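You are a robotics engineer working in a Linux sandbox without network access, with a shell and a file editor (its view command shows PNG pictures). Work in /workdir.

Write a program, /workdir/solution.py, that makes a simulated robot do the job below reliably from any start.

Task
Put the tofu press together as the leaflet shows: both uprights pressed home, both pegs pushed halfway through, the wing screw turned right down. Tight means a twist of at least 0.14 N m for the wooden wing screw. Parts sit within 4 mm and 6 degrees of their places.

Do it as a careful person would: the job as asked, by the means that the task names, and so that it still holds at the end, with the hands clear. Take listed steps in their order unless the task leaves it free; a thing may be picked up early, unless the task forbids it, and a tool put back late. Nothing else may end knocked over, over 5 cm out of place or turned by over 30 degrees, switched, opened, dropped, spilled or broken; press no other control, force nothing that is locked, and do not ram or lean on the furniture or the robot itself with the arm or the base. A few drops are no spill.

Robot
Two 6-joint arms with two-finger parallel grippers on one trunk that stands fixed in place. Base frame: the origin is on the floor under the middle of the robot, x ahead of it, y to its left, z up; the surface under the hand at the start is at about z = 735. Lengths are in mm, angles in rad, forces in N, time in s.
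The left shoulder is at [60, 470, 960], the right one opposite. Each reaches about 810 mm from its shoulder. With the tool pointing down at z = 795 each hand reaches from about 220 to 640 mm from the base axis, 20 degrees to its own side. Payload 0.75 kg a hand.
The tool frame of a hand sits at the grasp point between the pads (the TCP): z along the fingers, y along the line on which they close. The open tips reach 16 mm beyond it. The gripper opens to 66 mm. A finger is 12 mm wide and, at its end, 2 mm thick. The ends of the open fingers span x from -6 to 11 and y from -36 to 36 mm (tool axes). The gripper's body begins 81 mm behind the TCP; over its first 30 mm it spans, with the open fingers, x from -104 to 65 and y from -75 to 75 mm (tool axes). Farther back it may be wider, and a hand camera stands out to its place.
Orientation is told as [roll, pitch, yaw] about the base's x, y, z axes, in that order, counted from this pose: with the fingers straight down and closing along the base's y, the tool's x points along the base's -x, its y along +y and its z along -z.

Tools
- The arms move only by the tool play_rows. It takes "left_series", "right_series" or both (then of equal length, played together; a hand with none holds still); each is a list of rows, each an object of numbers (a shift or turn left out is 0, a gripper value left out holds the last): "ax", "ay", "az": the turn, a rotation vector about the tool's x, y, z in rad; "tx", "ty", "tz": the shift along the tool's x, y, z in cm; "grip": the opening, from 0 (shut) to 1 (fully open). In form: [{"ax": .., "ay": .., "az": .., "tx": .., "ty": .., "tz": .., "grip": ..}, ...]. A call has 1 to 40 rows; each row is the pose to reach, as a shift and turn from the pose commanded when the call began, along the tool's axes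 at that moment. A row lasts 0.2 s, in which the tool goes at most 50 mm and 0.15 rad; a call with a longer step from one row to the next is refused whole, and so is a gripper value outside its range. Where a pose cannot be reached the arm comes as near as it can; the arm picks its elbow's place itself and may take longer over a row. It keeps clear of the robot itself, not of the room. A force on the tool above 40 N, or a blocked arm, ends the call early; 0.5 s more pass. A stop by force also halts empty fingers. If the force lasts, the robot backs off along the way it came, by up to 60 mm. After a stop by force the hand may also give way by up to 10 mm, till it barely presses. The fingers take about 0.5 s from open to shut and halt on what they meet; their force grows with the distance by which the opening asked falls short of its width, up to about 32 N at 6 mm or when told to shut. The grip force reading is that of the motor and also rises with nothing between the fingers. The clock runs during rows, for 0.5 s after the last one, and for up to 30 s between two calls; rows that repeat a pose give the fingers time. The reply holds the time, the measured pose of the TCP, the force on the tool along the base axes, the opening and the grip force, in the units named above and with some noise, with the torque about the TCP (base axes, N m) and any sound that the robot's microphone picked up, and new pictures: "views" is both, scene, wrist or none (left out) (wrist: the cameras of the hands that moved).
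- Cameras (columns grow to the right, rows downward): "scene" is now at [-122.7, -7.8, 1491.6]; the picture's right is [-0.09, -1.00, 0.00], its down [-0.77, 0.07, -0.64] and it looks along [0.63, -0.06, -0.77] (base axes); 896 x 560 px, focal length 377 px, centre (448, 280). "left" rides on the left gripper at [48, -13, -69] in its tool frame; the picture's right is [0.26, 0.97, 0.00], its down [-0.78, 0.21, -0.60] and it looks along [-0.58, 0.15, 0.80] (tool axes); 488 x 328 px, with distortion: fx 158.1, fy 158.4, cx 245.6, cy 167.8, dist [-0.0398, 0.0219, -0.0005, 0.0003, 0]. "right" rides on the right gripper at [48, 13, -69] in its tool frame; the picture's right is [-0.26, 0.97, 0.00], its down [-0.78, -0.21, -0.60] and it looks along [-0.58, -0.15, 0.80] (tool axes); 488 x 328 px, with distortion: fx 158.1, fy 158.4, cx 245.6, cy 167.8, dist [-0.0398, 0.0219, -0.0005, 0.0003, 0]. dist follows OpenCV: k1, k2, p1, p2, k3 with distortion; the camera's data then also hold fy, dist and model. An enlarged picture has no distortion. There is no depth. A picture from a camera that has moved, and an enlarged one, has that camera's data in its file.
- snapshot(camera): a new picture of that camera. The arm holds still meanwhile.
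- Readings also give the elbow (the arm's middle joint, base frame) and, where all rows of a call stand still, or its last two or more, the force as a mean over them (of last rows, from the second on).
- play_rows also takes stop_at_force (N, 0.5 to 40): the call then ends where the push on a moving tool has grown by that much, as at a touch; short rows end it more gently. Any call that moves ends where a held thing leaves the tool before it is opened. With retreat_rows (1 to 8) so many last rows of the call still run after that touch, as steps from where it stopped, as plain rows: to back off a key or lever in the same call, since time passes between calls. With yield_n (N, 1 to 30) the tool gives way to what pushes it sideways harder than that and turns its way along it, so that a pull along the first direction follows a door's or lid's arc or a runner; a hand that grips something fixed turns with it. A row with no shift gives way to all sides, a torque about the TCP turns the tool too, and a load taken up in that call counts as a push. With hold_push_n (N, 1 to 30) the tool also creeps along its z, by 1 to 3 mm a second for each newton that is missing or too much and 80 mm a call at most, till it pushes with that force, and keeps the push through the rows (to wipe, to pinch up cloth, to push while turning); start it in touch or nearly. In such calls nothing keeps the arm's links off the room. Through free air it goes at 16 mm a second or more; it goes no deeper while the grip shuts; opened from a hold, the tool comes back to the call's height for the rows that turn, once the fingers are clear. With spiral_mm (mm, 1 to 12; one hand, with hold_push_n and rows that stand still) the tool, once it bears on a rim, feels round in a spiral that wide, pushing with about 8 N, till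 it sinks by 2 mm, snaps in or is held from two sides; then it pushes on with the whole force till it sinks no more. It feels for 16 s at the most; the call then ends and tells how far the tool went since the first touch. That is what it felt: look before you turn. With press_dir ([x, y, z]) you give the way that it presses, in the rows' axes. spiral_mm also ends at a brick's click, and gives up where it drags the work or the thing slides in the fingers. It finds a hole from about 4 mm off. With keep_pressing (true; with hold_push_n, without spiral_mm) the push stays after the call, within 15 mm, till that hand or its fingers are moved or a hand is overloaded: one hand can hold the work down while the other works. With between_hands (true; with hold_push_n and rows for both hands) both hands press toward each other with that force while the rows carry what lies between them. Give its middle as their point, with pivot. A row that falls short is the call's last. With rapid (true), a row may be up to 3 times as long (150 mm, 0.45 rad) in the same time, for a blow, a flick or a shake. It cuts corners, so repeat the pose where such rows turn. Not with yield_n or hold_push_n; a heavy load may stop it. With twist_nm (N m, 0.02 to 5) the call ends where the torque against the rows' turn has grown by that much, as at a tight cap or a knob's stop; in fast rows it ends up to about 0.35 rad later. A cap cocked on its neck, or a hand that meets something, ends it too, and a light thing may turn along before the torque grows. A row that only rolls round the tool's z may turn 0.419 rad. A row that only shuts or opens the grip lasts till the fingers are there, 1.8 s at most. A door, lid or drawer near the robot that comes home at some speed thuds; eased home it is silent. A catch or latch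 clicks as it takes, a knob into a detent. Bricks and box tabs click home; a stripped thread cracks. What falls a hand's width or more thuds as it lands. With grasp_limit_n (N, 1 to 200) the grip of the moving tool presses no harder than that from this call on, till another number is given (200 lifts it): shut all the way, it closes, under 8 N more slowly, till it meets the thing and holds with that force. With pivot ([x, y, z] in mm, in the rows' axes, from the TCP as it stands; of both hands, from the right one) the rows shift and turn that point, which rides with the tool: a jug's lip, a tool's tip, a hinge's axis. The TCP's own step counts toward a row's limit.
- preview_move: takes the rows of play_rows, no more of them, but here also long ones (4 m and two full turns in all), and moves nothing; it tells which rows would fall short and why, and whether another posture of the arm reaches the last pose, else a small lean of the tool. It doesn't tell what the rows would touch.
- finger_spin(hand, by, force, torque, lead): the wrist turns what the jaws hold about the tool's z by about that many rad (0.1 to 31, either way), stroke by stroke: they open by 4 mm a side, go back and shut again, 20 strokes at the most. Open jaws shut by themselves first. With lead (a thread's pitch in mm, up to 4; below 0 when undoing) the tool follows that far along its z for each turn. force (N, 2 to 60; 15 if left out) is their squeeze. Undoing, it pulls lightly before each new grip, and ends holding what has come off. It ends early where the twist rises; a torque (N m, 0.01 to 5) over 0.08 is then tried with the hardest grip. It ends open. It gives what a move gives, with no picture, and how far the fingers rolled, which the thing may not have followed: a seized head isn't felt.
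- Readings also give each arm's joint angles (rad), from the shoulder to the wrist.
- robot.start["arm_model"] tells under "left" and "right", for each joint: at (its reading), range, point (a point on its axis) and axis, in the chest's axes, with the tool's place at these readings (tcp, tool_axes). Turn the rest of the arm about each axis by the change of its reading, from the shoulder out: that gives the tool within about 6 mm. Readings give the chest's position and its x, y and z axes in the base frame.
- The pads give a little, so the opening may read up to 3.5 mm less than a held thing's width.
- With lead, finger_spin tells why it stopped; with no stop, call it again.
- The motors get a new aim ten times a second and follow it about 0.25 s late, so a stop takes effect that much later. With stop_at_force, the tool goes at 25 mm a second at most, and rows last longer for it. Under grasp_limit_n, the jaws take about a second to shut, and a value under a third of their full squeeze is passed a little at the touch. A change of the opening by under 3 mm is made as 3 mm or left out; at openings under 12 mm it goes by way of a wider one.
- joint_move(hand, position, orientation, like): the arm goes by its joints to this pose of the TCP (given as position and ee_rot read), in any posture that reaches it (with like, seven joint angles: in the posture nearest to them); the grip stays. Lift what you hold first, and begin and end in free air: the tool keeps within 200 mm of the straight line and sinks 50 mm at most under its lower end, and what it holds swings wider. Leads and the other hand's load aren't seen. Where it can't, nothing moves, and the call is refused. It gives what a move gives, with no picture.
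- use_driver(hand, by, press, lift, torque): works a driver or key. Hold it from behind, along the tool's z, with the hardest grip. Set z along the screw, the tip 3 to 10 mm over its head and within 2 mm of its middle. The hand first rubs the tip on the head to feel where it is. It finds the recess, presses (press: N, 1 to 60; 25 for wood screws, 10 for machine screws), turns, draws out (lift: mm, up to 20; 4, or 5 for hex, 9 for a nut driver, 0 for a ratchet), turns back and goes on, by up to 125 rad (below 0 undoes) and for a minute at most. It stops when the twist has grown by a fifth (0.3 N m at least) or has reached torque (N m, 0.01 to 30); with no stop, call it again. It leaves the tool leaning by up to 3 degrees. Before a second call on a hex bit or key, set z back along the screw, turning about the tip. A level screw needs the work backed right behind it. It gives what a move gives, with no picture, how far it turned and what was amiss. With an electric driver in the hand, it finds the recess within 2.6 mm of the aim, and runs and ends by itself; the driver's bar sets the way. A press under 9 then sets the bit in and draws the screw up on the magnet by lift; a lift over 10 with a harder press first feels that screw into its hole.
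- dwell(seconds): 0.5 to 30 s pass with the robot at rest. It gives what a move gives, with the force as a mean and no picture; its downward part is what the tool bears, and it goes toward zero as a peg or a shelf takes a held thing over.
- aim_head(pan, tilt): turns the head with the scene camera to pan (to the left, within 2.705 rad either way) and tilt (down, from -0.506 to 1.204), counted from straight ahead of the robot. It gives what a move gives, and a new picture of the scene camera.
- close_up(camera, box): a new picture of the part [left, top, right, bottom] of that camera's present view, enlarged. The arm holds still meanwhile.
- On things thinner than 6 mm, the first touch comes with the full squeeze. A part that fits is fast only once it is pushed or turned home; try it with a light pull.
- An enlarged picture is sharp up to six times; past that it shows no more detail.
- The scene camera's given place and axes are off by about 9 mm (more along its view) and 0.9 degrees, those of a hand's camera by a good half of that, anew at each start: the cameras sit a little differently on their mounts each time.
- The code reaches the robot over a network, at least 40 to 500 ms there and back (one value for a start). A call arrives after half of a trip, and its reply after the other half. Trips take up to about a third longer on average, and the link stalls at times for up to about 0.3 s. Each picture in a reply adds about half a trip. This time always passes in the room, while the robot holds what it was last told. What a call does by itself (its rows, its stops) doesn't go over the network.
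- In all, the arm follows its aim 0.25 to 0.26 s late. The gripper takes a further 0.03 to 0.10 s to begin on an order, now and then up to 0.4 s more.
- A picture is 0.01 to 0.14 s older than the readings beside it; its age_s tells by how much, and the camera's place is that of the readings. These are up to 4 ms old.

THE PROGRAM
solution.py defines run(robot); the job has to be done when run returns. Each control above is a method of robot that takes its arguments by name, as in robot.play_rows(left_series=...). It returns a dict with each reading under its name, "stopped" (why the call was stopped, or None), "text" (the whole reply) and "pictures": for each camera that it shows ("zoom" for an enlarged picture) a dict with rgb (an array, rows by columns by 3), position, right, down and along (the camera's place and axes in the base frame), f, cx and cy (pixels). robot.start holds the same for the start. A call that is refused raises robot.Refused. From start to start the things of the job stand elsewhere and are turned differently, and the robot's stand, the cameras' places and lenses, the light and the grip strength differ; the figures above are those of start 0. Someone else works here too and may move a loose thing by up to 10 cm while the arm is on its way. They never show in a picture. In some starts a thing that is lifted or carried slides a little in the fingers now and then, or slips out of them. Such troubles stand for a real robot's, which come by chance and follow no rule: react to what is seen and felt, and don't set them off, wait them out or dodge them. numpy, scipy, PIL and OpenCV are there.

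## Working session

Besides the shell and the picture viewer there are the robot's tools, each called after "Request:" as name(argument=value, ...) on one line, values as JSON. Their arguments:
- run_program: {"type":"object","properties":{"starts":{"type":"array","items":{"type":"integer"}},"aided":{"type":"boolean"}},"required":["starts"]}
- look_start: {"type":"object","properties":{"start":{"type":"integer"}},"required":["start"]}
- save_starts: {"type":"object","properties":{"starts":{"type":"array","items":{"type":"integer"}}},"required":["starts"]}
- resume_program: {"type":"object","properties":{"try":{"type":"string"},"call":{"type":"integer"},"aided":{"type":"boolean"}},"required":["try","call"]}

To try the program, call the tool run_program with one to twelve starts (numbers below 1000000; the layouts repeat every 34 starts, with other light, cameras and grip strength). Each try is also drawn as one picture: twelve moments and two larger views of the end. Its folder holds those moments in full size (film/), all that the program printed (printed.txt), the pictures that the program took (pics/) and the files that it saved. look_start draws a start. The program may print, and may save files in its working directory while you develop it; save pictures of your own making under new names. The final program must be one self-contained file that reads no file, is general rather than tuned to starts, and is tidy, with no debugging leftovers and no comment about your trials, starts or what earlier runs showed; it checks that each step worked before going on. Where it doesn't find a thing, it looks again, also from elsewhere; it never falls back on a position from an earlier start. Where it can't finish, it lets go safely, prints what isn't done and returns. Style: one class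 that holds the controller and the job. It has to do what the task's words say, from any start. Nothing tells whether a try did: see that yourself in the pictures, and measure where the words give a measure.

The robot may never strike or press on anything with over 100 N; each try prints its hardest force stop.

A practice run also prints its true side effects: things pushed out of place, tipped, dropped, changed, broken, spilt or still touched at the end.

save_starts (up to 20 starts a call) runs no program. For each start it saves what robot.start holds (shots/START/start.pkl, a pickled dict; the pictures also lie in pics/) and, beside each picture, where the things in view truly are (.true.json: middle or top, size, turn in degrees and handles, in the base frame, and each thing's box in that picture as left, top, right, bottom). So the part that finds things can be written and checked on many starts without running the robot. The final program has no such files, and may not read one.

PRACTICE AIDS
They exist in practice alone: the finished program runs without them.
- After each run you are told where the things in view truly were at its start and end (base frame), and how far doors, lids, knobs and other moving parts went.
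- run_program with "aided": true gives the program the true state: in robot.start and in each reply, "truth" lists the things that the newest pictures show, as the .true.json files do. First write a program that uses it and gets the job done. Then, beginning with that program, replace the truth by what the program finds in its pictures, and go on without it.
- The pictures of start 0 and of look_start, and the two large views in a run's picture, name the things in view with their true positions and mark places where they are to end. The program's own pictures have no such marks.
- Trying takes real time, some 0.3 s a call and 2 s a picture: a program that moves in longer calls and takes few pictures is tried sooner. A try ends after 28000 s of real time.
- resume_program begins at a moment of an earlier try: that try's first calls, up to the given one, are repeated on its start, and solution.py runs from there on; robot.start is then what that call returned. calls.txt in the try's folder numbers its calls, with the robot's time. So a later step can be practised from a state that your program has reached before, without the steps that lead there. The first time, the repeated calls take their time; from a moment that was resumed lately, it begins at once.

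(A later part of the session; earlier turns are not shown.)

```bash
cd /workdir; cat src/c_parts.py src/f_plan.py src/g_find.py
```

```text
# ---------------------------------------------------------------- the kit
# Kit axes: the origin is the middle of the base's top, x away from the robot, y along the base.

SURFACE, BOARD_TOP, TABLE_TOP = 735.0, -24.0, -36.0
GROOVE_X, NOTCH_Y, POST_Y = 50.3, 65.0, 108.0
SIDE_AXES = np.array([Y, Z, X]).T


def board_shape():
    """The board with its racks, sockets and rails."""
    s = new_shape()
    add_box(s, (-220, -450, TABLE_TOP), (120, 450, BOARD_TOP), 0.5, ends=(0, 0.25), solid=False)
    add_solid(s, (-220, -450, TABLE_TOP), (120, 450, BOARD_TOP))
    for y in (375, 270):
        add_box(s, (-191.8, y - 19.8, BOARD_TOP), (-148.2, y + 19.8, -12), 0, ends=(0, 0.3), weight=0.5)
        add_slot(s, (-170, y, -12), (12.8, 9.8))
    for x in (-180, -130):
        add_box(s, (x - 4, -270, BOARD_TOP), (x + 4, -185, -9), 0, ends=(0, 1), weight=0.5)
    for x in (-85, -30, 30, 85):
        for near in (x - 13.5, x + 5.5):
            add_solid(s, (near, 275, BOARD_TOP), (near + 8, 325, -6))
    add_rod(s, 20, BOARD_TOP, 0, ends=(0, 1), centre=(-145, -375), weight=0.3)
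    add_circle(s, (-145, -375, 0), Z, 9.8, hole=True, weight=0.5)
    return finished(s)


def table_shape():
    """The table, with room for the leaflet and for what else lies behind and beside the board."""
    s = new_shape()
    add_solid(s, (-600, -900, TABLE_TOP - 40), (600, 900, TABLE_TOP))
    add_solid(s, (165, -240, TABLE_TOP), (330, 240, 240))
    add_solid(s, (140, -700, TABLE_TOP), (500, 700, 10))
    add_solid(s, (-600, 560, TABLE_TOP), (500, 900, 10))
    return finished(s)


def base_shape():
    s = new_shape()
    add_box(s, (-85, -135, BOARD_TOP), (85, 135, 0), 3, ends=(0.2, 1))
    for k in (-1, 1):
        add_slot(s, (GROOVE_X * k, 0, 0), (5.3, 85.6), weight=0.5)
        add_slot(s, (0, POST_Y * k, 0), (12.3, 9.3), weight=2)
    return finished(s)


def side_shape(half, height, notch, floor, holes, rows):
    """A mould side: thickness along x, length along y, its notches open toward +z."""
    s = new_shape()
    low, high = -height / 2, height / 2
    cuts = [notch + 5.4, notch - 5.4, -notch + 5.4, -notch - 5.4]
    outline = [(-half, low), (half, low), (half, high)]
    for a, b in (cuts[:2], cuts[2:]):
        outline += [(a, high), (a, floor), (b, floor), (b, high)]
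    add_prism(s, outline + [(-half, high)], -5, 5, 0.0, SIDE_AXES)
    add_solid(s, (-5, -half, low), (5, half, floor))
    for a, b in ((cuts[0], half), (cuts[2], cuts[1]), (-half, cuts[3])):
        add_solid(s, (-5, a, low), (5, b, high))
    for y in holes:
        for z in rows:
            for k in (-1, 1):
                add_circle(s, (5 * k, y, z), k * X, 2, hole=True, weight=0.4)
    return finished(s)


def plate_shape():
    s = new_shape()
    add_box(s, (-43, -58, -19), (43, 58, -9.3), 0.9, ends=(0.5, 1))
    add_rod(s, 10.8, -9.3, 19, 1.0, ends=(0, 0.5), weight=0.6)
    return finished(s)


def block_shape():
    s = new_shape()
    add_rod(s, 22, -28, 28, 2.5, ends=(0, 1))
    add_circle(s, (0, 0, -28), -Z, 22, 1.5)
    add_circle(s, (0, 0, 28), Z, 11.1, hole=True)
    add_circle(s, (0, 0, -28), -Z, 12.7, hole=True)
    return finished(s)


def upright_shape():
    s = new_shape()
    add_box(s, (-16, -13, -53), (16, 13, 23), 2.0)
    add_box(s, (-12, -9, -71), (12, 9, -53), 1.75, ends=(1, 0))
    add_box(s, (-12, -9, 23), (12, 9, 71), 2.0, ends=(0, 1))
    for k in (-1, 1):
        add_circle(s, (12 * k, 0, 52), k * X, 4.5, hole=True, weight=1.5)
    return finished(s)


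def beam_shape():
    s = new_shape()
    add_box(s, (-22, -130, -12), (22, 130, 12), 2.25)
    for k in (-1, 1):
        add_circle(s, (0, 0, 12 * k), k * Z, 9.5, hole=True)
        for y in (-POST_Y, POST_Y):
            add_slot(s, (0, y, 12 * k), (12.6, 9.7), k)
    return finished(s)


def peg_shape():
    s = new_shape()
    add_rod(s, 4, -35, 35, ends=(0, 0))
    add_rod(s, 2.8, -40, 40, ends=(0, 0), weight=0)
    for k in (-1, 1):
        add_circle(s, (0, 0, 40 * k), k * Z, 2.8, weight=2)
    return finished(s)


def screw_shape():
    s = new_shape()
    add_box(s, (-7.5, -27, 16.75), (7.5, 27, 35.5), 3.75)
    add_rod(s, 8, 9.25, 16.75, ends=(0, 0), weight=0.5)
    add_rod(s, 14, -0.75, 9.25, 1.0)
    add_rod(s, 9.1, -21, -0.75, ends=(0, 0), weight=0.3)
    add_rod(s, 7, -30, -21, ends=(0, 0))
    add_rod(s, 5, -35.5, -30, ends=(0, 0), weight=0)
    add_circle(s, (0, 0, -35.5), -Z, 5)
    return finished(s)


# ---------------------------------------------------------------- the robot's own shapes

FULL_OPENING, RELEASE = 66.0, 7.0
PAD = np.array([3.5, 0.0, 8.0])


def finger_section(z, opening):
    """A finger's extent at z in tool axes: lowest and highest x, inner and outer y."""
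    back = 16 - z
    return (-1.3 - 0.346 * back, 8.3 + 0.21 * back, opening / 2 + 0.06 + 0.092 * back,
            opening / 2 + min(2.7 + 0.406 * back, 28))


@lru_cache(maxsize=None)
def hand_shape(opening):
    """The gripper in tool axes. Its edges are the fingers' outline as the hand's camera sees it;
    its balls (middle and radius) enclose it, with more room the farther they are from the tips."""
    s, balls = new_shape(), []
    for k in (-1, 1):
        levels = (16, 11, 5, -2, -10, -22, -36, -56)
        for top, bottom in zip(levels, levels[1:]):
            low, high, _, outer = finger_section(0.3 * top + 0.7 * bottom, opening)
            inner = finger_section(top, opening)[2]
            add_solid(s, (low, min(k * inner, k * outer), bottom), (high, max(k * inner, k * outer), top))
        middle = k * (opening / 2 + 18)
        add_solid(s, (-26, middle - 10, -77), (24, middle + 10, -56))
        for i, j, first, second in ((0, 2, -X, -k * Y), (1, 3, X, k * Y)):
            ends = [finger_section(z, opening) for z in (16, -22)]
            add_edge(s, *[(e[i], k * e[j], z) for e, z in zip(ends, (16, -22))], first, second, step=2)
        low, high, inner, _ = finger_section(16, opening)
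        add_edge(s, (low, k * inner, 16), (high, k * inner, 16), -k * Y, Z, step=1.2)
        for z in (14.4, 12, 9, 5.5, 1.5, -3.5, -10, -17, -25, -35, -47, -64):
            low, high, inner, outer = finger_section(max(z, -56), opening)
            radius = (outer - inner) / 2
            balls += [(x, k * (inner + outer) / 2, z, radius * (1.1 if z > 0 else 1.25))
                      for x in np.linspace(low + 0.8 * radius, high - 0.8 * radius, 3 if z > -30 else 2)]
    add_solid(s, (-23, -76, -103), (23, 76, -77))
    add_solid(s, (-42, -26, -200), (24, 26, -103))
    add_solid(s, (-118, -24, -145), (-42, 24, -98))
    add_solid(s, (20, -32, -104), (65, 32, -79))
    balls += [(x, y, -90, 21) for x in (-11, 11) for y in np.linspace(-64, 64, 6)]
    balls += [(-8, 0, z, 42) for z in (-130, -165, -200)] + [(x, 0, -121, 36) for x in (-60, -96)]
    balls += [(50, y, -91, 24) for y in (-16, 16)]
    s.balls = np.array(balls)
    return finished(s)


def link_shape(radius, span):
    s = new_shape()
    add_solid(s, (-radius, -radius, -radius), (radius, radius, span + 0.5 * radius), round_=True)
    return finished(s)


def trunk_shape(shoulders):
    s = new_shape()
    add_solid(s, (-400, -700, 780), (148, 700, 915))
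    for x, y, z in shoulders:
        add_solid(s, (x - 100, y - 100, 780), (x + 100, y + 100, z - 25), round_=True)
    return finished(s)


# ---------------------------------------------------------------- room to move, and ways to hold

def clearance(points, radii, solids, cap=30.0):
    """How far balls at points (any leading axes) stay from the solids, up to cap."""
    flat = np.asarray(points, np.float32).reshape(-1, 3)
    radii = np.broadcast_to(radii, np.shape(points)[:-1]).reshape(-1)
    out = np.full(len(flat), cap, np.float32)
    if not len(flat):
        return out.reshape(np.shape(points)[:-1])
    x, y, z = np.ascontiguousarray(flat.T)
    room = radii + np.float32(cap)
    bounds = np.einsum("nij,nj->ni", np.abs(solids.axes), solids.half)
    low, high = flat.min(0) - room.max(), flat.max(0) + room.max()
    for k in np.nonzero(((solids.centre + bounds > low) & (solids.centre - bounds < high)).all(1))[0]:
        centre, bound = solids.centre[k].astype(np.float32), bounds[k].astype(np.float32)
        near = np.nonzero(np.abs(z - centre[2]) - room < bound[2])[0]
        near = near[np.abs(y[near] - centre[1]) - room[near] < bound[1]]
        near = near[np.abs(x[near] - centre[0]) - room[near] < bound[0]]
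        local = (flat[near] - centre) @ solids.axes[k]
        over = np.abs(local) - solids.half[k]
        if solids.round[k]:
            over[:, 0], over[:, 1] = np.hypot(local[:, 0], local[:, 1]) - solids.half[k, 0], -1e3
        distance = np.linalg.norm(np.maximum(over, 0), axis=1) + np.minimum(over.max(1), 0)
        out[near] = np.minimum(out[near], distance - radii[near])
    return out.reshape(np.shape(points)[:-1])


def carry_all(poses, points):
    return points @ np.swapaxes(poses[..., :3, :3], -1, -2) + poses[..., None, :3, 3]


def hand_room(tools, openings, solids, cap=8.0):
    """The least clearance of the hand at each of these tool poses, with its opening there."""
    shut = hand_shape(0).balls
    spacing = np.outer(np.sign(shut[:, 1]) * (shut[:, 2] > -80), Y) / 2
    balls = shut[:, :3] + np.asarray(openings, float)[..., None, None] * spacing
    return clearance(carry_all(tools, balls), shut[:, 3], solids, cap).min(-1)


def backed(tools, distance):
    """Tool poses drawn back along their own fingers."""
    return tools @ pose(-distance * Z)


def round_pinches(levels, width, cost):
    return [((0, 0, z), turn(a * Z) @ X, width, cost(z)) for z in levels for a in np.arange(12) * np.pi / 12]


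def new_kind(name, shape, pinches, rests, twins=2):
    """A kind of part. A pinch is the middle between the pads, the line on which they close, the
    width and a cost; a rest is a turn in which it may lie; twins counts its like turns about z."""
    tools, widths, plays, costs = [], [], [], []
    for point, axis, width, cost, *play in pinches:
        start = Z if abs(axis[2]) < 0.5 else X
        for y in (np.array(axis), -np.array(axis)):
            for z in turn(np.arange(36)[:, None] * np.pi / 18 * y) @ start:
                axes = np.c_[np.cross(y, z), y, z]
                tools.append(pose(point - axes @ PAD, axes))
                widths.append(width)
                plays.append(min(play[0] if play else 16.0, FULL_OPENING - width))
                costs.append(cost)
    tools, widths, plays, costs = (np.array(v, float) for v in (tools, widths, plays, costs))
    solids = solids_of([frame(pose(), shape=shape)])
    way_in = np.stack([backed(tools, d) for d in (0, 12, 25)], 1)
    keep = ((hand_room(way_in, (widths + plays)[:, None], solids).min(1) > 0.4)
            & (hand_room(tools, widths + 1.5, solids) > -0.2))
    return Record(name=name, shape=shape, rests=[turn(np.array(r, float) * DEG) if np.ndim(r) == 1 else r
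                                                 for r in rests],
                  grasps=tools[keep], widths=widths[keep], openings=(widths + plays)[keep], costs=costs[keep],
                  twins=np.array([pose(axes=turn(2 * np.pi * k / twins * Z)) for k in range(twins)]))


def tilted(rolls, tilts):
    """Rests of a part that is first rolled about its z and then tipped over, in degrees."""
    return [turn(t * DEG * Y) @ turn(r * DEG * Z) for r in rolls for t in tilts]


def kinds_of_part():
    long_pinches = [((0, y, z), X, 10, abs(y) / 60 + (z < 20)) for y in (-48, -25, 0, 25, 48) for z in (21, -21)]
    long_pinches += [((0, 76 * k, z), X, 10, 1.8) for k in (-1, 1) for z in (20, -14)]
    long_pinches += [((x, 77.7 * k, 27), Y, 14.6, 5.0, 4.0) for k in (-1, 1) for x in (-4, 4)]
    short_pinches = [((0, y, z), X, 10, abs(y) / 50 + (z > 0)) for y in (-32, -16, 0, 16, 32) for z in (-18, 18)]
    short_pinches += [((0, y, -23), X, 10, 0.7 + abs(y) / 50) for y in (-58, -28, -14, 0, 14, 28, 58)]
    short_pinches += [((x, 62.8 * k, 22), Y, 14.3, 6.0, 4.0) for k in (-1, 1) for x in (-4, 4)]
    plate_pinches = round_pinches([9, 13], 21.6, lambda z: (z - 9) / 5)
    plate_pinches += [((x, y, -14), Z, 9.7, 3) for x, y in ((32, 0), (-32, 0), (0, 47), (0, -47))]
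    upright_pinches = [((0, 0, z), axis, width, abs(z + 5) / 50) for z in (-38, -22, -6, 10)
                       for axis, width in ((X, 32), (Y, 26))]
    upright_pinches += [((0, 0, z), axis, width, z / 60) for z in (38, 60) for axis, width in ((X, 24), (Y, 18))]
    beam_pinches = [((0, y, 2 * (axis is X)), axis, width, abs(y) / 30) for y in (-75, -50, -25, 0, 25, 50, 75)
                    for axis, width in ((X, 44), (Z, 24))]
    screw_pinches = [((0, y, 27), X, 15, abs(y) / 20) for y in (-15, 0, 15)] + [((0, 0, 27), Y, 54, 1.5)]
    screw_pinches += round_pinches([4.3], 28, lambda z: 1.0) + round_pinches([-12], 18.2, lambda z: 0.5)
    side_rests = [(0, 0, 0), (0, 90, 0), (180, 0, 0)]
    return Record(
        long=new_kind("long side", side_shape(85, 66, NOTCH_Y, 3, (-45, -15, 15, 45), (9, -13)),
                      long_pinches, side_rests),
        short=new_kind("short side", side_shape(70, 60, GROOVE_X, -1, (-30, -10, 10, 30), (-6, 16)),
                       short_pinches, side_rests),
        plate=new_kind("plate", plate_shape(), plate_pinches, [(0, 0, 0)] + tilted([0], [138]) + tilted([90], [149])),
        block=new_kind("block", block_shape(), round_pinches([-14, 0, 15], 44, lambda z: abs(z) / 40),
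                       tilted([0], [0, 90, 180]), 24),
        upright=new_kind("upright", upright_shape(), upright_pinches,
                         tilted([90], [0, 78, 90, 102]) + tilted([0], [78, 90, 102])),
        beam=new_kind("beam", beam_shape(), beam_pinches, [(0, 0, 0), (0, 90, 0)]),
        peg=new_kind("peg", peg_shape(), round_pinches([-34, -30, -9, 9, 30, 34], 8, lambda z: 0.6 * (abs(z) > 32)), tilted([0], [90]), 24),
        screw=new_kind("wing screw", screw_shape(), screw_pinches,
                       tilted([0], [88, 103]) + tilted([-25, 25], [115]) + tilted([-60, 60, 90], [125])
                       + tilted([0], [180]), 24))


# ---------------------------------------------------------------- finding loose things

def silhouette(view, nodes, grow=0):
    mask = np.zeros(view.rgb.shape[:2], np.uint8)
    for node in nodes:
        for hull in node.shape.hulls:
            pixels, depth = project(view, carry(world(node), hull))
            if depth.min() > 20:
                outline = cv2.convexHull(np.round(pixels * 8).astype(np.int32))
                cv2.fillConvexPoly(mask, outline, 1, shift=3)
    if grow:
        mask = cv2.dilate(mask, np.ones((2 * grow + 1,) * 2, np.uint8))
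    return mask > 0


def sweep(view, shape, turns, places, wood, known):
    """Scores a shape in each turn at each place: edges under its outline, wood inside it and none
    just outside. Where known things are seen, nothing counts either way."""
    eye, middle = world(view.eye)[:3, 3], places.mean(0)
    pixel = length(eye - middle) / view.f
    sign = np.where(known, 0, 2 * wood - 1).astype(np.float32)
    scores = np.zeros((len(turns), len(places)))
    for k, axes in enumerate(turns):
        node = frame(pose(middle, axes), shape=shape)
        e = visible_edges(Record(**{**vars(view), "size": view.size + 4000, "centre": view.centre + 2000}),
                          node, solids_of([node]))
        chosen = np.nonzero(e.weight >= 0.3 * np.median(e.weight))[0]
        chosen = chosen[::1 + len(chosen) // 70]
        pixels = project(view, places[:, None] + e.local[chosen] @ axes.T)[0]
        normal, rim = e.normal[chosen], e.rim[chosen]
        step = normal[rim] * max(3.0 / pixel, 2.0)
        inside, outside = sample(sign, pixels[:, rim] - step), sample(sign, pixels[:, rim] + step)
        body = shape.skin[::1 + len(shape.skin) // 30] * 0.85
        filling = sample(sign, project(view, places[:, None] + body @ axes.T)[0])
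        scores[k] = (edge_score(view, 3, pixels, normal).mean(1) + 0.4 * (inside - outside).mean(1)
                     + 0.6 * filling.mean(1))
    return scores


def overlap(view, node, wood, known):
    """How well a thing's silhouette and the wood around it agree, from 0 to 1."""
    own = silhouette(view, [node])
    around = silhouette(view, [node], max(3, int(0.16 * np.sqrt(own.sum())))) & ~known
    is_wood = wood > 0.5
    agreed = (own & around & is_wood).sum()
    return agreed / max((around & (own | is_wood)).sum(), 0.45 * own.sum(), 1)
```

```bash
cd /workdir; cat src/j_plan.py src/e_arm.py
```

```text
    # ------------------------------------------------------------ planning

    HANDOVER_COST = 6.0

    def strain(self, arm, tools):
        """How awkward each run of tool poses (last axis but two) is for an arm; inf if beyond it."""
        tools = np.array(tools)
        tools[..., :3, 3] -= arm.error[6:9]
        q, left = backward(arm, tools)
        q = q - arm.error[:6]
        room = np.minimum(q - arm.limits[:, 0], arm.limits[:, 1] - q).min(-1)
        cost = (22 / np.maximum(left - 3, 1e-3) + 0.12 / np.maximum(room - 0.08, 1e-5)
                + 0.2 / np.maximum(q[..., 4] - 0.15, 1e-5)).max(-1)
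        jump = np.abs(q - q[..., :1, :]).max((-1, -2))
        return np.where((cost < 7) & (jump < 0.9), cost + jump, np.inf)

    def run_costs(self, arm, tools, openings, solids, slack=0.0):
        """The cost of each run of tool poses, with the hand's opening at each of them."""
        shape = tools.shape[:-3]
        openings = np.broadcast_to(openings, tools.shape[:-2]).reshape(-1, tools.shape[-3])
        tools = tools.reshape(-1, *tools.shape[-3:])
        costs = self.strain(arm, tools)
        some = np.nonzero(np.isfinite(costs))[0]
        if len(some):
            keys = np.round(np.c_[tools[some, 0, :3].reshape(-1, 12) * 20 + 0.013, openings[some, 0]])
            _, first, back = np.unique(keys.astype(int), axis=0, return_index=True, return_inverse=True)
            room = hand_room(tools[some[first]], openings[some[first]], solids).min(1)[back.ravel()] + slack
            costs[some] += np.where(room > 0.3, 3 / (np.maximum(room, 0.3) + 0.5) - 0.35, np.inf)
        return costs.reshape(shape)

    def goal(self, step, out=0.0):
        """Where a step's part belongs, going by where its mates truly are, so many mm short of home."""
        home = self.base.local @ step.home
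        moves = [carry(world(mate.part) @ inverse(self.base.local @ mate.part.home), self.in_kit(point))
                 - self.in_kit(point) for mate, point in step.mates]
        if len(moves) == 2:
            span = self.in_kit(step.mates[1][1]) - self.in_kit(step.mates[0][1])
            home = nudge(home, np.r_[0, 0, 0, 0, 0, np.cross(span, moves[1] - moves[0])[2] / (span @ span)])
        way = self.base.local[:3, :3] @ step.way
        move = np.mean(moves, 0) if moves else np.zeros(3)
        return shifted(home, move - (move @ way + out) * way)

    def put_costs(self, arm, part, step, grasps, widths, slack=0.0):
        """What it costs to set a part in from each grasp, for each of its like turns and for each
        distance short of home at which it may be let go of."""
        costs, spans = [], widths[:, None, None] + np.array([0, 0, RELEASE, RELEASE])
        solids = self.obstacles(without=[part])
        for last in step.lasts:
            outs = (step.entry + 22, max(step.entry / 2, last), last, last)
            tools = np.array([self.goal(step, out) for out in outs]) @ (part.kind.twins @ grasps[:, None])[:, :, None]
            tools[:, :, 3] = backed(tools[:, :, 3], 30)
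            costs.append(self.run_costs(arm, tools, spans, solids, slack) + 0.3 * (last - step.lasts[0]))
        return np.stack(costs, -1)

    def pick_costs(self, arm, part, lean):
        """What it costs to take a part by each grasp; those like one that has failed cost more."""
        kind = part.kind
        at = world(part) @ kind.grasps @ lean
        tools = np.stack([at, backed(at, 18), backed(at, 40), pose(30 * Z) @ at], 1)
        openings = np.minimum(kind.openings + 30 * length(turn_of(lean[:3, :3])), FULL_OPENING)
        costs = self.run_costs(arm, tools, openings[:, None], self.obstacles(without=[part]))
        for failed in self.failures:
            costs += 2.5 * (np.linalg.norm((at - failed) * [40, 40, 40, 1], axis=(1, 2)) < 28)
        return costs

    def pair_costs(self, kind, grasp, width, opening, takes):
        """What it costs for the other hand to take each of these grasps while this one holds."""
        ways = np.stack([backed(kind.grasps[takes], d) for d in (0, 20, 45)], 1)
        hands = [frame(grasp, shape=hand_shape(round(span))) for span in (width, opening)]
        hands.append(frame(backed(grasp, 25), shape=hands[1].shape))
        room = hand_room(ways, kind.openings[takes, None], solids_of(hands), 20.0).min(1)
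        return np.where(room > 5, 14 / np.maximum(room, 5) - 0.7, np.inf)

    def spread_best(self, kind, costs, count):
        """The cheapest grasps, leaving out those much like a cheaper one."""
        marks = carry_all(kind.grasps, np.array([PAD, (0, 0, -45), (25, 0, 0)])).reshape(len(costs), -1)
        costs, chosen = costs.copy(), []
        while len(chosen) < count and np.isfinite(costs.min()):
            chosen.append(int(costs.argmin()))
            costs[np.linalg.norm(marks - marks[chosen[-1]], axis=1) < (12 if len(kind.twins) == 2 else 24)] = np.inf
        return np.array(chosen, int)

    def values(self, part, step):
        """For each arm, what it costs to finish the step from each grasp without letting go."""
        kind = part.kind
        return {arm.side: self.put_costs(arm, part, step, kind.grasps, kind.widths).min((1, 2)) + kind.costs
                for arm in self.arms}

    def passes(self, kind, grasp, width, opening, theirs, mine):
        """The other hand's grasps, with what it costs to finish by way of each. Where that hand
        cannot finish, it is to hold the part while this one takes it anew."""
        takes = self.spread_best(kind, theirs, 40)
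        costs = self.pair_costs(kind, grasp, width, opening, takes) + theirs[takes] if len(takes) else np.zeros(0)
        if not np.isfinite(costs).any():
            takes, costs = self.spread_best(kind, kind.costs, 150), np.full(150, np.inf)
            costs = costs[:len(takes)]
            for last in self.spread_best(kind, mine, 8):
                onward = self.pair_costs(kind, kind.grasps[last], kind.widths[last], kind.openings[last], takes)
                costs = np.minimum(costs, onward + mine[last] + self.HANDOVER_COST)
            costs = costs + 0.5 * kind.costs[takes] + self.pair_costs(kind, grasp, width, opening, takes)
        return takes, costs + self.HANDOVER_COST

    def plan_pick(self, part, step):
        """The arm, grasp and lean with which the step costs least in all."""
        kind, values, options = part.kind, self.values(part, step), []
        for angle in (0, 12, -12):
            if angle and (kind.widths.min() < 20 or options and min(o.cost for o in options) < 14):
                break
            lean = pose(PAD - abs(angle) / 3 * Z, turn(angle * DEG * X)) @ pose(-PAD)
            for arm in self.arms:
                picks = self.pick_costs(arm, part, lean) + abs(angle) / 3
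                mine, theirs = values[arm.side], values[self.other(arm).side]
                k = int((picks + mine).argmin())
                options.append(Record(arm=arm, index=k, lean=lean, cost=picks[k] + mine[k], direct=True))
                for k in self.spread_best(kind, picks + 0.5 * kind.costs, 24):
                    start = picks[k] + 0.5 * kind.costs[k]
                    if start + self.HANDOVER_COST + min(theirs.min(), 9 + mine.min()) < min(o.cost for o in options):
                        costs = self.passes(kind, kind.grasps[k], kind.widths[k], kind.openings[k], theirs, mine)[1]
                        options.append(Record(arm=arm, index=k, lean=lean, cost=start + costs.min(), direct=False))
        return min(options, key=lambda option: option.cost)

    def plan_meeting(self, giver, part, step):
        """The other hand's grasp, and a pose of the part at which both arms are at ease."""
        kind, taker, grasp = part.kind, self.other(giver), inverse(part.local)
        values = self.values(part, step)
        takes, costs = self.passes(kind, grasp, part.width, part.width + RELEASE, values[taker.side], values[giver.side])
        chance = np.random.default_rng(1)
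        places = np.tile(np.eye(4), (5000, 1, 1))
        places[:, :3, :3] = Rotation.from_quat(chance.standard_normal((5000, 4))).as_matrix()
        places[:, :3, 3] = chance.uniform((280, -90, SURFACE + 110), (460, 90, SURFACE + 240), (5000, 3))
        gives = np.stack([places @ grasp, backed(places @ grasp, 45)], 1)
        overhang = np.maximum(self.on_board((-180, 0, 0))[0] - places[:, 0, 3], 0)
        ease = self.strain(giver, gives) + (places[:, 2, 3] - SURFACE - 110) / 80 + overhang / 40
        places, gives, ease = (v[np.isfinite(ease)] for v in (places, gives, ease))
        solids, best = self.obstacles(without=[part]), None
        for k in np.argsort(costs)[:5]:
            if not np.isfinite(costs[k]):
                break
            tools = np.stack([backed(places @ kind.grasps[takes[k]], d) for d in (0, 45, 80)], 1)
            total = costs[k] + 0.6 * (ease + self.strain(taker, tools))
            some = np.argsort(total)[:250]
            room = np.minimum(hand_room(np.concatenate([tools[some], gives[some]], 1), 50.0, solids, 30.0).min(1),
                              clearance(carry_all(places[some], kind.shape.skin), 0, solids).min(1))
            total = np.where(room >= 27, total[some], np.inf)
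            if np.isfinite(total.min()) and (best is None or total.min() < best.cost):
                best = Record(cost=total.min(), index=takes[k], place=places[some[total.argmin()]])
        if best is None:
            raise Trouble(f"there is no way to pass the {kind.name} to the other hand")
        return best

    def plan_touch(self, part, line):
        """An arm, and its pose for any point, with which the shut fingertips can follow a line downward."""
        axes = Rotation.from_quat(np.random.default_rng(2).standard_normal((9000, 4))).as_matrix()
        leans = np.arccos(-axes[:, 2, 2])
        axes, leans = axes[leans < 65 * DEG], leans[leans < 65 * DEG]
        corners = np.array([(x, y, 16) for x in (-1.3, 8.3) for y in (-2.5, 2.5)]) @ axes.transpose(0, 2, 1)
        tips = corners[np.arange(len(axes)), corners[..., 2].argmin(1)]
        tools = np.tile(np.eye(4), (len(axes), len(line), 1, 1))
        tools[..., :3, :3], tools[..., :3, 3] = axes[:, None], line - tips[:, None]
        solids = self.obstacles(without=[part])
        costs = np.array([self.run_costs(arm, tools, 0.0, solids) + 4 * leans ** 2 for arm in self.arms])
        side, k = np.unravel_index(costs.argmin(), costs.shape)
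        if not np.isfinite(costs.min()):
            raise Trouble(f"the top of the {part.name} is out of reach")
        return self.arms[side], lambda point: pose(point - tips[k], axes[k])

    def plan_rest(self, arm):
        """A tool pose at which the held part lies on a free spot of the board, as it would by itself
        if the arm can manage that."""
        part, chance, count = arm.held, np.random.default_rng(3), 2500
        rests = np.array(part.kind.rests)[chance.integers(len(part.kind.rests), size=count)]
        tilts = chance.standard_normal((count, 3)) * chance.choice((0, 0.25, 0.7), (count, 1))
        places = np.tile(np.eye(4), (count, 1, 1))
        places[:, :3, :3] = turn(chance.uniform(-np.pi, np.pi, (count, 1)) * Z) @ turn(tilts) @ rests
        places[:, :3, 3] = self.on_board(chance.uniform((-180, -380, BOARD_TOP), (80, 380, BOARD_TOP), (count, 3)))
        places[:, 2, 3] += 1.0 - (places[:, 2, :3] @ part.shape.skin.T).min(1)
        tools, solids = places @ inverse(part.local), self.obstacles(without=[part])
        runs = np.stack([tools, backed(tools, 30), pose(40 * Z) @ tools], 1)
        room = clearance(carry_all(pose(25 * Z) @ places, part.shape.skin[::2]), 0, solids, 25.0).min(1)
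        costs = self.run_costs(arm, runs, part.width + RELEASE, solids) + 12 * np.linalg.norm(tilts, axis=1) - room
        if not np.isfinite(costs.min()):
            raise Trouble(f"there is no room to lay the {part.name} down")
        return tools[costs.argmin()]

    def lay_out_steps(self):
        """The leaflet's steps. Home is the part's pose in kit axes and way the way it goes in. It has
        to pass gates, so many mm short of home, with some play; it may be let go of at any of lasts."""
        kinds = self.kinds

        def step(name, kind, place, gates, play, axes=None, way=-Z, mates=(), lasts=(0,)):
            self.steps.append(Record(name=name, kind=kind, home=pose(place, axes), gates=gates, entry=gates[0],
                                     play=play, way=way, mates=mates, lasts=lasts, part=None, done=False))
            return self.steps[-1]

        longs = [step(name + " long side", kinds.long, (k * GROOVE_X, 0, 27), [6], 0.5)
                 for name, k in (("far", 1), ("near", -1))]
        sides = (("left", 1), ("right", -1))
        for name, k in sides:
            step(name + " short side", kinds.short, (0, k * NOTCH_Y, 30), [60, 30], 0.5, turn(np.pi * unit(X + Y)),
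                 mates=[(side, (side.home[0, 3], k * NOTCH_Y, 45)) for side in longs], lasts=(0, 9, 18))
        plate = step("plate", kinds.plate, (0, 0, 19), [60], 1.0, lasts=(0, 6, 12, 20))
        step("block", kinds.block, (0, 0, 38), [50, 28], 0.8, mates=[(plate, (0, 0, 30))])
        posts = [step(name + " upright", kinds.upright, (0, k * POST_Y, 53), [18], 0.5) for name, k in sides]
        beam = step("beam", kinds.beam, (0, 0, 88), [48], 0.7,
                    mates=[(post, post.home[:3, 3] + 65 * Z) for post in posts])
        for (name, k), post in zip(sides, posts):
            step(name + " peg", kinds.peg, (0, k * POST_Y, 105), [52], 0.6, turn(np.pi / 2 * Y), X,
                 [(post, (0, k * POST_Y, 105))], (0, 26))
        step("wing screw", kinds.screw, (0, 0, 100.6), [34.9], 0.8, mates=[(beam, (0, 0, 100))], lasts=(18.5,))

# ---------------------------------------------------------------- arm geometry

TOOL_DOWN = np.diag([-1.0, 1.0, -1.0])


def read_pose(reply, side):
    axes = Rotation.from_euler("xyz", reply[side + "_ee_rot"]).as_matrix() @ TOOL_DOWN
    return pose(reply[side + "_position"], axes)


def about(axis, angle):
    """Turns about a main axis by an array of angles."""
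    c, s = np.cos(angle), np.sin(angle)
    out = np.zeros(np.shape(angle) + (3, 3))
    i, j = (axis + 1) % 3, (axis + 2) % 3
    out[..., axis, axis] = 1
    out[..., i, i], out[..., j, j], out[..., j, i], out[..., i, j] = c, c, s, -s
    return out


def arm_geometry(model, chest):
    """Link lengths, limits and joint senses of one arm from the robot's own description."""
    used = [0, 1, 3, 4, 5, 6]
    points, at = np.array(model["point"], float)[used], np.array(model["at"])[used]
    sense = float(np.sign(model["axis"][0][2]))
    upper = (about(2, sense * at[0]) @ about(1, at[1])).T @ (points[2] - points[1])
    return Record(shoulder=points[1] + np.round(chest), sense=sense, upper=upper * [1, 0, 1],
                  fore=length(points[4] - points[2]), hand=length(model["tcp"] - points[4]),
                  limits=np.array(model["range"], float)[used])


def forward(arm, q):
    """The tool pose and each joint's axis and point; q may be an array of postures."""
    q = np.asarray(q, float)
    axes, place = np.broadcast_to(np.eye(3), q.shape[:-1] + (3, 3)), arm.shoulder + 0 * q[..., :3]
    links = (0 * Z, arm.upper, arm.fore * Z, 0 * Z, 0 * Z, arm.hand * Z)
    spins, points = [], []
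    for j, axis in enumerate((2, 1, 1, 2, 1, 2)):
        sense = arm.sense if axis == 2 else 1.0
        spins.append(sense * axes[..., axis])
        points.append(place)
        axes = axes @ about(axis, sense * q[..., j])
        place = place + axes @ links[j]
    tool = np.zeros(q.shape[:-1] + (4, 4))
    tool[..., :3, :3], tool[..., :3, 3], tool[..., 3, 3] = axes, place, 1
    return tool, np.stack(spins, -2), np.stack(points, -2)


def jacobian(arm, q):
    tool, spins, points = forward(arm, q)
    return np.c_[np.cross(spins, tool[:3, 3] - points), spins].T


def backward(arm, tool, flip=False):
    """The joint angles for a tool pose (or an array of them) and the reach that is left, in mm."""
    axes = tool[..., :3, :3]
    wrist = tool[..., :3, 3] - arm.hand * axes[..., 2] - arm.shoulder
    upper, lean = length(arm.upper), np.arctan2(arm.upper[0], arm.upper[2])
    far = np.linalg.norm(wrist, axis=-1)
    bend = np.arccos(np.clip((far ** 2 - upper ** 2 - arm.fore ** 2) / (2 * upper * arm.fore), -1, 1))
    waist = np.arctan2(wrist[..., 1], wrist[..., 0])
    lift = (np.arctan2(np.hypot(wrist[..., 0], wrist[..., 1]), wrist[..., 2]) - lean
            - np.arctan2(arm.fore * np.sin(bend), upper + arm.fore * np.cos(bend)))
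    m = np.swapaxes(about(2, waist) @ about(1, lift + bend + lean), -1, -2) @ axes
    sign = -1.0 if flip else 1.0
    roll = np.arctan2(sign * m[..., 1, 2], sign * m[..., 0, 2])
    spin = np.arctan2(sign * m[..., 2, 1], -sign * m[..., 2, 0])
    pitch = sign * np.arccos(np.clip(m[..., 2, 2], -1, 1))
    q = np.stack([arm.sense * waist, lift, bend + lean, arm.sense * roll, pitch, arm.sense * spin], -1)
    return q, upper + arm.fore - far
```

```bash
cd /workdir; cat src/i_see.py
```

```text
    # ------------------------------------------------------------ seeing

    def blockers(self):
        return [self.trunk, self.board, self.base] + self.parts + [n for a in self.arms for n in [a.tool] + a.links]

    def picture(self, eye, points, margin=12.0):
        """An enlarged picture that takes in these points, with so many mm around them."""
        lens = self.lenses[eye.name]
        local = carry(inverse(world(eye)), points)
        depth = np.maximum(local[:, 2:], 0.3 * np.linalg.norm(local, axis=1, keepdims=True))
        pixels, border = lens.centre + lens.f * local[:, :2] / depth, lens.f * margin / depth
        low, high = np.clip((pixels - border).min(0), 0, lens.size), np.clip((pixels + border).max(0), 0, lens.size)
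        size = lens.size * np.clip(((high - low) / lens.size).max(), 1 / 6, 0.98)
        corner = np.clip((low + high - size) / 2, 0, lens.size - size)
        reply = self.robot.close_up(camera=eye.name, box=np.r_[corner, corner + size].tolist())
        return new_view(reply["pictures"]["zoom"], eye)

    def in_kit(self, points):
        return carry(self.base.local, points)

    def on_board(self, points):
        return carry(world(self.board), points)

    def new_part(self, kind, place, shift=2.0, angle=2.0):
        part = frame(place, shape=kind.shape, name=kind.name)
        part.kind, part.doubt, part.step = kind, np.linalg.inv(spread(shift, angle)), None
        return part

    def find_kit(self, pan, tilt):
        """Finds the base with the board and its racks, and with them the head camera's true pose.
        Gives pictures of the table, or None."""
        picture = self.take(self.robot.aim_head(pan=pan, tilt=tilt))["pictures"]["scene"]
        given = camera_pose(picture)
        self.head = frame(given, name="scene")
        view = new_view(picture, self.head)
        self.base = frame(pose(), shape=base_shape())
        self.board = frame(pose(), self.base, board_shape())
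        self.table = frame(pose(), self.board, table_shape())
        turns = turn(np.arange(-16, 17, 4)[:, None] * DEG * Z)
        spots = np.mgrid[330:720:6, -260:260:6, 0:1].reshape(3, -1).T + (SURFACE - TABLE_TOP) * Z
        tone = view.image[..., 1]
        wood = np.clip((tone - np.percentile(sample(tone, project(view, spots)[0]), 25) - 0.18) / 0.2, 0, 1)
        scores = sweep(view, self.base.shape, turns, spots, wood, np.zeros(wood.shape, bool))
        kinds, flipped = self.kinds, turn(np.pi * X)
        stowed = [(kinds.long, pose((x, 300, 9))) for x in (30, 85)]
        stowed += [(kinds.short, pose((x, 300, 6), flipped)) for x in (-30, -85)]
        stowed += [(kinds.peg, pose((-155, y, -10), turn(np.pi / 2 * Y))) for y in (-200, -255)]
        self.parts = [self.new_part(kind, place, 1.5, 1.0) for kind, place in stowed]
        for part in self.parts:
            part.parent = self.base
        things = [self.base, self.board] + self.parts
        level = np.diag([10, 10, 0.01, 1e-5, 1e-5, 3 * DEG]) ** 2
        depth = 14 ** 2 * np.outer(*[np.r_[given[:3, 2], 0, 0, 0]] * 2)
        head_belief = (self.head, given, np.linalg.inv(np.linalg.inv(spread(7, 0.8)) + depth))
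        for _ in range(4):
            k, i = np.unravel_index(scores.argmax(), scores.shape)
            scores[:, np.linalg.norm(spots - spots[i], axis=1) < 25] = -9
            self.base.local, self.head.local = pose(spots[i], turns[k]), given.copy()
            views = self.survey()
            for _ in range(3):
                search(views, things, things, self.base, level * 0.3)
                search(views, things, things, self.head, np.linalg.inv(spread(3, 0.3)) + depth, 3000)
                beliefs = [(self.base, self.base.local.copy(), np.linalg.inv(level * 4)), head_belief]
                result = fit(views, things, things, beliefs, (9, 6, 4, 2.5, 1.5))
                if min(result.share(self.base), result.share(*things)) > 0.68:
                    break
            if result.share(*things) > 0.58:
                break
        else:
            return None
        views += [self.picture(self.head, self.in_kit([(-85, -135, -24), (-85, 135, -24), (85, 0, 0)]))]
        fit(views, things, things, beliefs, (2.5, 1.5, 1, 1))
        for node in self.parts + [self.board]:
            attach(node, None)
        self.base.doubt = sliding(0.5)
        self.head.home = self.head.local.copy()
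        return views[:2]

    def survey(self):
        return [self.picture(self.head, self.on_board([(-260, 560 * s, -30), (-260, -60 * s, -30), (110, 0, 40)]))
                for s in (1, -1)]

    def overlook(self, arm):
        """Pictures of an arm's side of the table from above, by its hand's camera."""
        side = np.sign(arm.shoulder[1])
        self.grip(arm, FULL_OPENING)
        self.travel(arm, self.posture(arm, self.within_reach(arm, pose(self.on_board((-90, 150 * side, 250)), TOOL_DOWN))))
        self.look([arm], [], self.outline(self.base), head=False)
        return [self.picture(arm.eye, self.on_board([(x, y * side, BOARD_TOP) for x in (-190, 160) for y in span]))
                for span in ((-40, 240), (200, 480))]

    def within_reach(self, arm, tool):
        while backward(arm, tool)[1] < 25:
            tool = shifted(tool, 10 * unit(arm.shoulder - tool[:3, 3]) * [1, 1, 0.2])
        return tool

    def outline(self, part, near=None, reach=70.0):
        """A thing's skin in the base frame, or what of it lies within reach of a point."""
        points = carry(world(part), part.shape.skin)
        if near is None:
            return points
        distances = np.linalg.norm(points - near, axis=1)
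        return points[distances < max(reach, distances.min() + 10)]

    def wood_in(self, view):
        """Where a picture is wood-coloured, and where that tells nothing."""
        spots = self.on_board(np.mgrid[-210:110:20, -440:440:20, 0:1].reshape(3, -1).T + BOARD_TOP * Z)
        tone = view.image[..., 1]
        pixels = project(view, spots)[0]
        pixels = pixels[((pixels > 0) & (pixels < view.size)).all(1)]
        plain = np.percentile(sample(tone, pixels), 25) if len(pixels) > 8 else np.percentile(tone, 10)
        wood = np.clip((tone - plain - 0.2) / 0.16, 0, 1)
        grid = np.mgrid[0:view.size[1], 0:view.size[0]][::-1].transpose(1, 2, 0)
        on_table = carry(inverse(self.board.local), ray_to_level(view, grid, SURFACE))
        beyond = (on_table[..., 0] < -252) | (on_table[..., 0] > 165) | (np.abs(on_table[..., 1] + 30) > 610)
        return wood, beyond | silhouette(view, [n for n in self.blockers() if n is not self.board], 2)

    def sight(self, view, part):
        return unit(world(part)[:3, 3] - world(view.eye)[:3, 3])

    def lay_down(self, part, view):
        """Slides a part along the camera's line of sight till it rests on the board or the table.
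        It is left higher only where it would lie well inside some other thing."""
        up = part.local[:3, 2] * np.sign(part.local[2, 2])
        if up[2] > np.cos(8 * DEG):
            part.local = nudge(part.local, np.r_[0, 0, 0, np.cross(up, Z)])
        ray = self.sight(view, part)
        places = np.array([shifted(part.local, ray * s) for s in np.arange(-90, 70, 0.6)])
        points = carry_all(places, np.vstack([part.shape.skin, part.shape.edges[::5, :3]]))
        local = carry(inverse(self.board.local), points)
        on_board = (local[..., 0] > -220) & (local[..., 0] < 120) & (np.abs(local[..., 1]) < 450)
        floor = np.where(on_board, BOARD_TOP, np.where(local[..., 0] > -255, TABLE_TOP, -1e3))
        above = np.logical_and.accumulate((local[..., 2] - floor).min(1) > -0.7)
        others = solids_of([n for n in [self.board, self.base] + self.parts if n is not part])
        free = np.nonzero(clearance(points[above], 0, others, 1.0).min(1) > -3.5)[0]
        if len(free):
            part.local = places[free[-1]]

    def judge(self, part, view, wood, known, reaches):
        """Fits a guess at a loose part to a picture and notes how well it matches."""
        blockers = self.blockers() + [part]
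        for spans in (reaches, reaches[-2:]):
            self.lay_down(part, view)
            tilt = 0.7 if abs(part.local[2, 2]) > 0.999 else 5
            belief = spread(np.array([6, 6, 1.5]), np.array([tilt, tilt, 10]))
            result = fit([view], [part], blockers, [(part, part.local.copy(), belief)], spans)
        part.merit = result.share(part) * overlap(view, part, wood, known)
        poor, ray = max(0.85 - part.merit, 0), np.r_[self.sight(view, part), 0, 0, 0]
        part.doubt = result.covariance + np.linalg.inv(spread(0.7 + 6 * poor, 1.2 + 15 * poor)) + 9 * np.outer(ray, ray)
        return part

    def guesses(self, kind, view):
        """Places and turns at which a part of this kind may lie in a picture, with their merits."""
        wood, known = self.wood_in(view)
        spare = cv2.erode(((wood > 0.5) & ~known).astype(np.uint8), np.ones((3, 3), np.uint8))
        pixels = np.argwhere(spare[::3, ::3])[:, ::-1] * 3.0
        pixels = pixels[::1 + len(pixels) // 1500]
        parts = []
        for rest in kind.rests if len(pixels) else ():
            count = 40 if abs(rest[2, 2]) < 0.99 else 20 if len(kind.twins) == 2 else 1
            turns = turn(np.arange(count)[:, None] * np.pi / 20 * Z) @ rest
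            places = ray_to_level(view, pixels, self.board.local[2, 3] + BOARD_TOP - (kind.shape.skin @ rest[2]).min())
            scores = sweep(view, kind.shape, turns, places, wood, known)
            for _ in range(3):
                k, i = np.unravel_index(scores.argmax(), scores.shape)
                parts.append((scores[k, i], self.new_part(kind, pose(places[i], turns[k]))))
                alike = np.einsum("nij,ij->n", turns, turns[k]) > 2.75
                scores[np.outer(alike, np.linalg.norm(pixels - pixels[i], axis=1) < 14)] = -9
        best = max([score for score, _ in parts], default=0)
        return [self.judge(part, view, wood, known, (7, 4, 2.5, 2)) for score, part in parts if score > 0.6 * best]

    def find(self, kind, views):
        """Finds a loose part of this kind among the wood in the pictures that is not yet explained."""
        guesses = sorted((part for view in views for part in self.guesses(kind, view)), key=lambda part: -part.merit)
        if not guesses or guesses[0].merit < 0.25:
            return None
        best = guesses[0]
        view = self.picture(views[0].eye, self.outline(best), 25)
        rivals = [part.local for part in guesses if length(self.sight(view, part) - self.sight(view, best)) < 0.045][:8]
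        rivals += [best.local @ pose(axes=turn(v)) for v in self.look_alikes(kind)]
        wood, known = self.wood_in(view)
        best.merit = 0
        for _ in range(4):
            tried = [self.judge(self.new_part(kind, place), view, wood, known, (5, 3, 1.5, 1)) for place in rivals]
            merit, best = best.merit, max(tried + [best], key=lambda part: part.merit)
            if best.merit > 0.82 or best.merit < merit + 0.02:
                break
            levers = [np.linalg.norm(np.cross(kind.shape.skin, axis), axis=1).max() for axis in (X, Y, Z)]
            rivals = [best.local @ pose(axes=turn(k * v)) for v in np.diag(8 / np.array(levers)) for k in (-1, 1)]
            probe = self.new_part(kind, best.local)
            search([view], [probe], self.blockers() + [probe], probe, np.linalg.inv(spread(3, 250 / max(levers))))
            rivals.append(probe.local)
        self.turned_over(best, view)
        return best if best.merit > 0.3 else None

    def turned_over(self, part, view):
        """Tells by its grey disc whether the block is the other way up than believed, and amends that."""
        if part.kind is not self.kinds.block:
            return False
        eye = world(view.eye)[:3, 3]
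        facing = -self.sight(view, part) @ world(part)[:3, 2]
        ring = turn(np.arange(16)[:, None] * np.pi / 8 * Z) @ X
        rings = [carry(world(part), radius * ring + 28 * np.sign(facing) * Z) for radius in (6, 16.5)]
        solids = solids_of([node for node in self.blockers() if node is not part])
        rings = [points[~hidden(points, eye, solids, 1.5)] for points in rings]
        if abs(facing) < 0.3 or min(len(points) for points in rings) < 8:
            return False
        middle, rim = (np.median(sample(view.image[..., 1], project(view, points)[0])) for points in rings)
        if (middle < rim - 0.2) == (facing > 0):
            return False
        part.local = part.local @ pose(axes=turn(np.pi * X))
        return True

    def look_alikes(self, kind):
        """Turns under which a part has much the same outline."""
        if kind is self.kinds.upright:
            return [np.pi * X, np.pi / 2 * Z, np.pi * unit(X + Y)]
        if kind is self.kinds.screw:
            return [a * DEG * Z for a in (-60, -30, 30, 60, 90)]
        return [np.pi * X] if kind is self.kinds.block else []

    def missing(self, kind):
        return sum(step.kind is kind for step in self.steps) - sum(part.kind is kind for part in self.parts)

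    def find_parts(self, views):
        """Seeks whatever parts are not accounted for, the large ones first."""
        kinds = self.kinds
        for kind in (kinds.beam, kinds.long, kinds.short, kinds.plate, kinds.upright, kinds.block, kinds.screw, kinds.peg):
            for _ in range(self.missing(kind)):
                part = self.find(kind, views)
                if part:
                    self.parts.append(part)

    def find_fingers(self, arm, views):
        """Finds where the hand's camera truly sits from the outline of the open fingers."""
        given, best = arm.eye.local.copy(), None
        for start in np.array([(0, 0, 0), (5, 5, 5), (-5, 5, -5), (5, -5, -5), (-5, -5, 5)], float):
            arm.eye.local = shifted(given, start)
            fingers = frame(pose(), arm.tool, hand_shape(FULL_OPENING))
            search(views, [fingers], [], arm.eye, np.linalg.inv(spread(5, 0.1)))
            result = fit(views, [fingers], [], [(arm.eye, given, spread(7, 0.25))], (3, 2, 1.5, 1, 1))
            if best is None or result.share(fingers) > best[0]:
                best = (result.share(fingers), arm.eye.local)
        arm.eye.local = best[1]

    def calibrate(self, arm):
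        """Learns an arm's error by looking at the base from a few sides."""
        self.grip(arm, FULL_OPENING)
        tips = [(0, -45, 16), (0, 45, 16), (0, 0, -25)]
        views = [self.picture(arm.eye, carry(arm.tool.local, tips))]
        toward = unit((self.base.local[:3, 3] - arm.shoulder) * [1, 1, 0])
        facing, good = np.arctan2(toward[1], toward[0]), 0
        for back, high, lean, spin in ((170, 200, 0, 0), (130, 170, -0.3, 0.9), (130, 170, 0.3, -0.9)) * 2:
            axes = turn(facing * Z) @ turn(lean * X) @ turn(-0.25 * Y) @ turn(spin * Z) @ TOOL_DOWN
            target = self.within_reach(arm, pose(self.base.local[:3, 3] - back * toward + high * Z, axes))
            self.travel(arm, self.posture(arm, target))
            if len(views) == 1:
                views.append(self.picture(arm.eye, carry(arm.tool.local, tips)))
                self.find_fingers(arm, views)
            seen = self.look([arm], [], self.in_kit([(x, y, 0) for x in (-120, 100) for y in (-200, 200)]), head=False)
            good += seen.share(self.base) > 0.55
            if good == 3:
                return
        raise Trouble(f"the {arm.side} hand's camera does not find the base")

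    def look(self, arms, parts, points, head=True):
        """Fits the hands, what they hold, the base and the given parts to new pictures of these
        points. Where one of them matches poorly, it is sought more and more widely."""
        views = [self.picture(arm.eye, points) for arm in arms] + ([self.picture(self.head, points)] if head else [])
        held = [arm.held for arm in arms if arm.held]
        for part in held:
            part.doubt = part.doubt + np.linalg.inv(spread(0.4, 0.5)) * (part.parent is not self.base)
        parts = [part for part in parts if not among(part, held)] + held
        nodes = [arm.tool for arm in arms] + parts + [self.base]
        things = [self.base, self.board] + [p for p in self.parts if p.step or among(p, parts)]
        starts = [node.local.copy() for node in nodes]
        doubts = [self.tool_doubt(arm) for arm in arms] + [node.doubt for node in nodes[len(arms):]]
        result = self.match(views, things, nodes, starts, doubts)
        for limit, shift, angle in ((0.78, 5, 9), (0.6, 15, 22)):
            poor = [part for part in parts if result.share(part) < limit and not (part.step and limit > 0.7)]
            if head and result.seen(self.base) > 20 and result.share(self.base) < limit - 0.15:
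                poor.append(self.base)
            if not poor:
                break
            found = [node.local for node in nodes]
            wider = [doubt + self.wandering(node, shift, angle) if among(node, poor) else doubt
                     for node, doubt in zip(nodes, doubts)]
            second = self.match(views, things, nodes, starts, wider)
            if second.share(*poor) > result.share(*poor) + 0.07:
                result = second
            else:
                for node, place in zip(nodes, found):
                    node.local = place
        result.views = views
        if result.share(*things) < 0.35:
            for node, start in zip(nodes, starts):
                node.local = start
            return result
        blocks = [result.covariance[6 * k:6 * k + 6, 6 * k:6 * k + 6] for k in range(len(nodes))]
        for arm, block in zip(arms, blocks):
            self.correct(arm, block)
        for part, block in zip(parts, blocks[len(arms):]):
            part.doubt = block + np.linalg.inv(spread(0.15, 0.1))
        self.base.doubt = blocks[-1] + sliding(0.1)
        return result

    def wandering(self, node, shift, angle):
        """The covariance of the ways in which a thing may have moved unseen."""
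        if node is self.base:
            return sliding(shift, angle / 2)
        if node.parent is None:
            return sliding(shift, angle / 2) + np.linalg.inv(spread(shift / 4, angle / 5))
        if node.parent is not self.base:
            return swinging(node, shift, angle)
        if node.kind is self.kinds.screw:
            return np.linalg.inv(spread(shift / 10, np.array([0.2, 0.2, 1]) * angle))
        if node.kind is self.kinds.peg:
            return np.linalg.inv(spread(np.array([shift, 0.6, 0.15]), np.array([0.3, 0.2, 2.0])))
        return np.linalg.inv(spread(shift / 2, angle / 2))

    def match(self, views, things, nodes, starts, doubts):
        """Fits frames from these starting poses, with a search first for those much in doubt."""
        blockers = self.blockers()
        for node, start in zip(nodes, starts):
            node.local = start.copy()
        sizes = [np.sqrt(np.diag(d)[:3].max()) + 60 * np.sqrt(np.diag(d)[3:].max()) for d in doubts]
        for node, doubt, size in zip(nodes, doubts, sizes):
            if size > 3.5:
                search(views, things, blockers, node, doubt * 1.5, 4000 if size > 10 else 1500)
        beliefs = [(node, start, np.linalg.inv(doubt)) for node, start, doubt in zip(nodes, starts, doubts)]
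        beliefs.append((self.head, self.head.home, spread(0.4, 0.02)))
        return fit(views, things, blockers, beliefs, (4, 2.5, 1.5, 1, 1) if max(sizes) > 2 else (2.5, 1.5, 1, 1))

    def best_match(self, views, node, starts, doubt):
        """Fits one thing from each of these poses and leaves it at the best; tells how well it matches."""
        tries = [(self.match(views, [node], [node], [start], [doubt]).share(node), node.local) for start in starts]
        share, node.local = max(tries, key=lambda attempt: attempt[0])
        node.doubt = doubt * min(1.0, 2.0 / doubt[0, 0])
        return share
```

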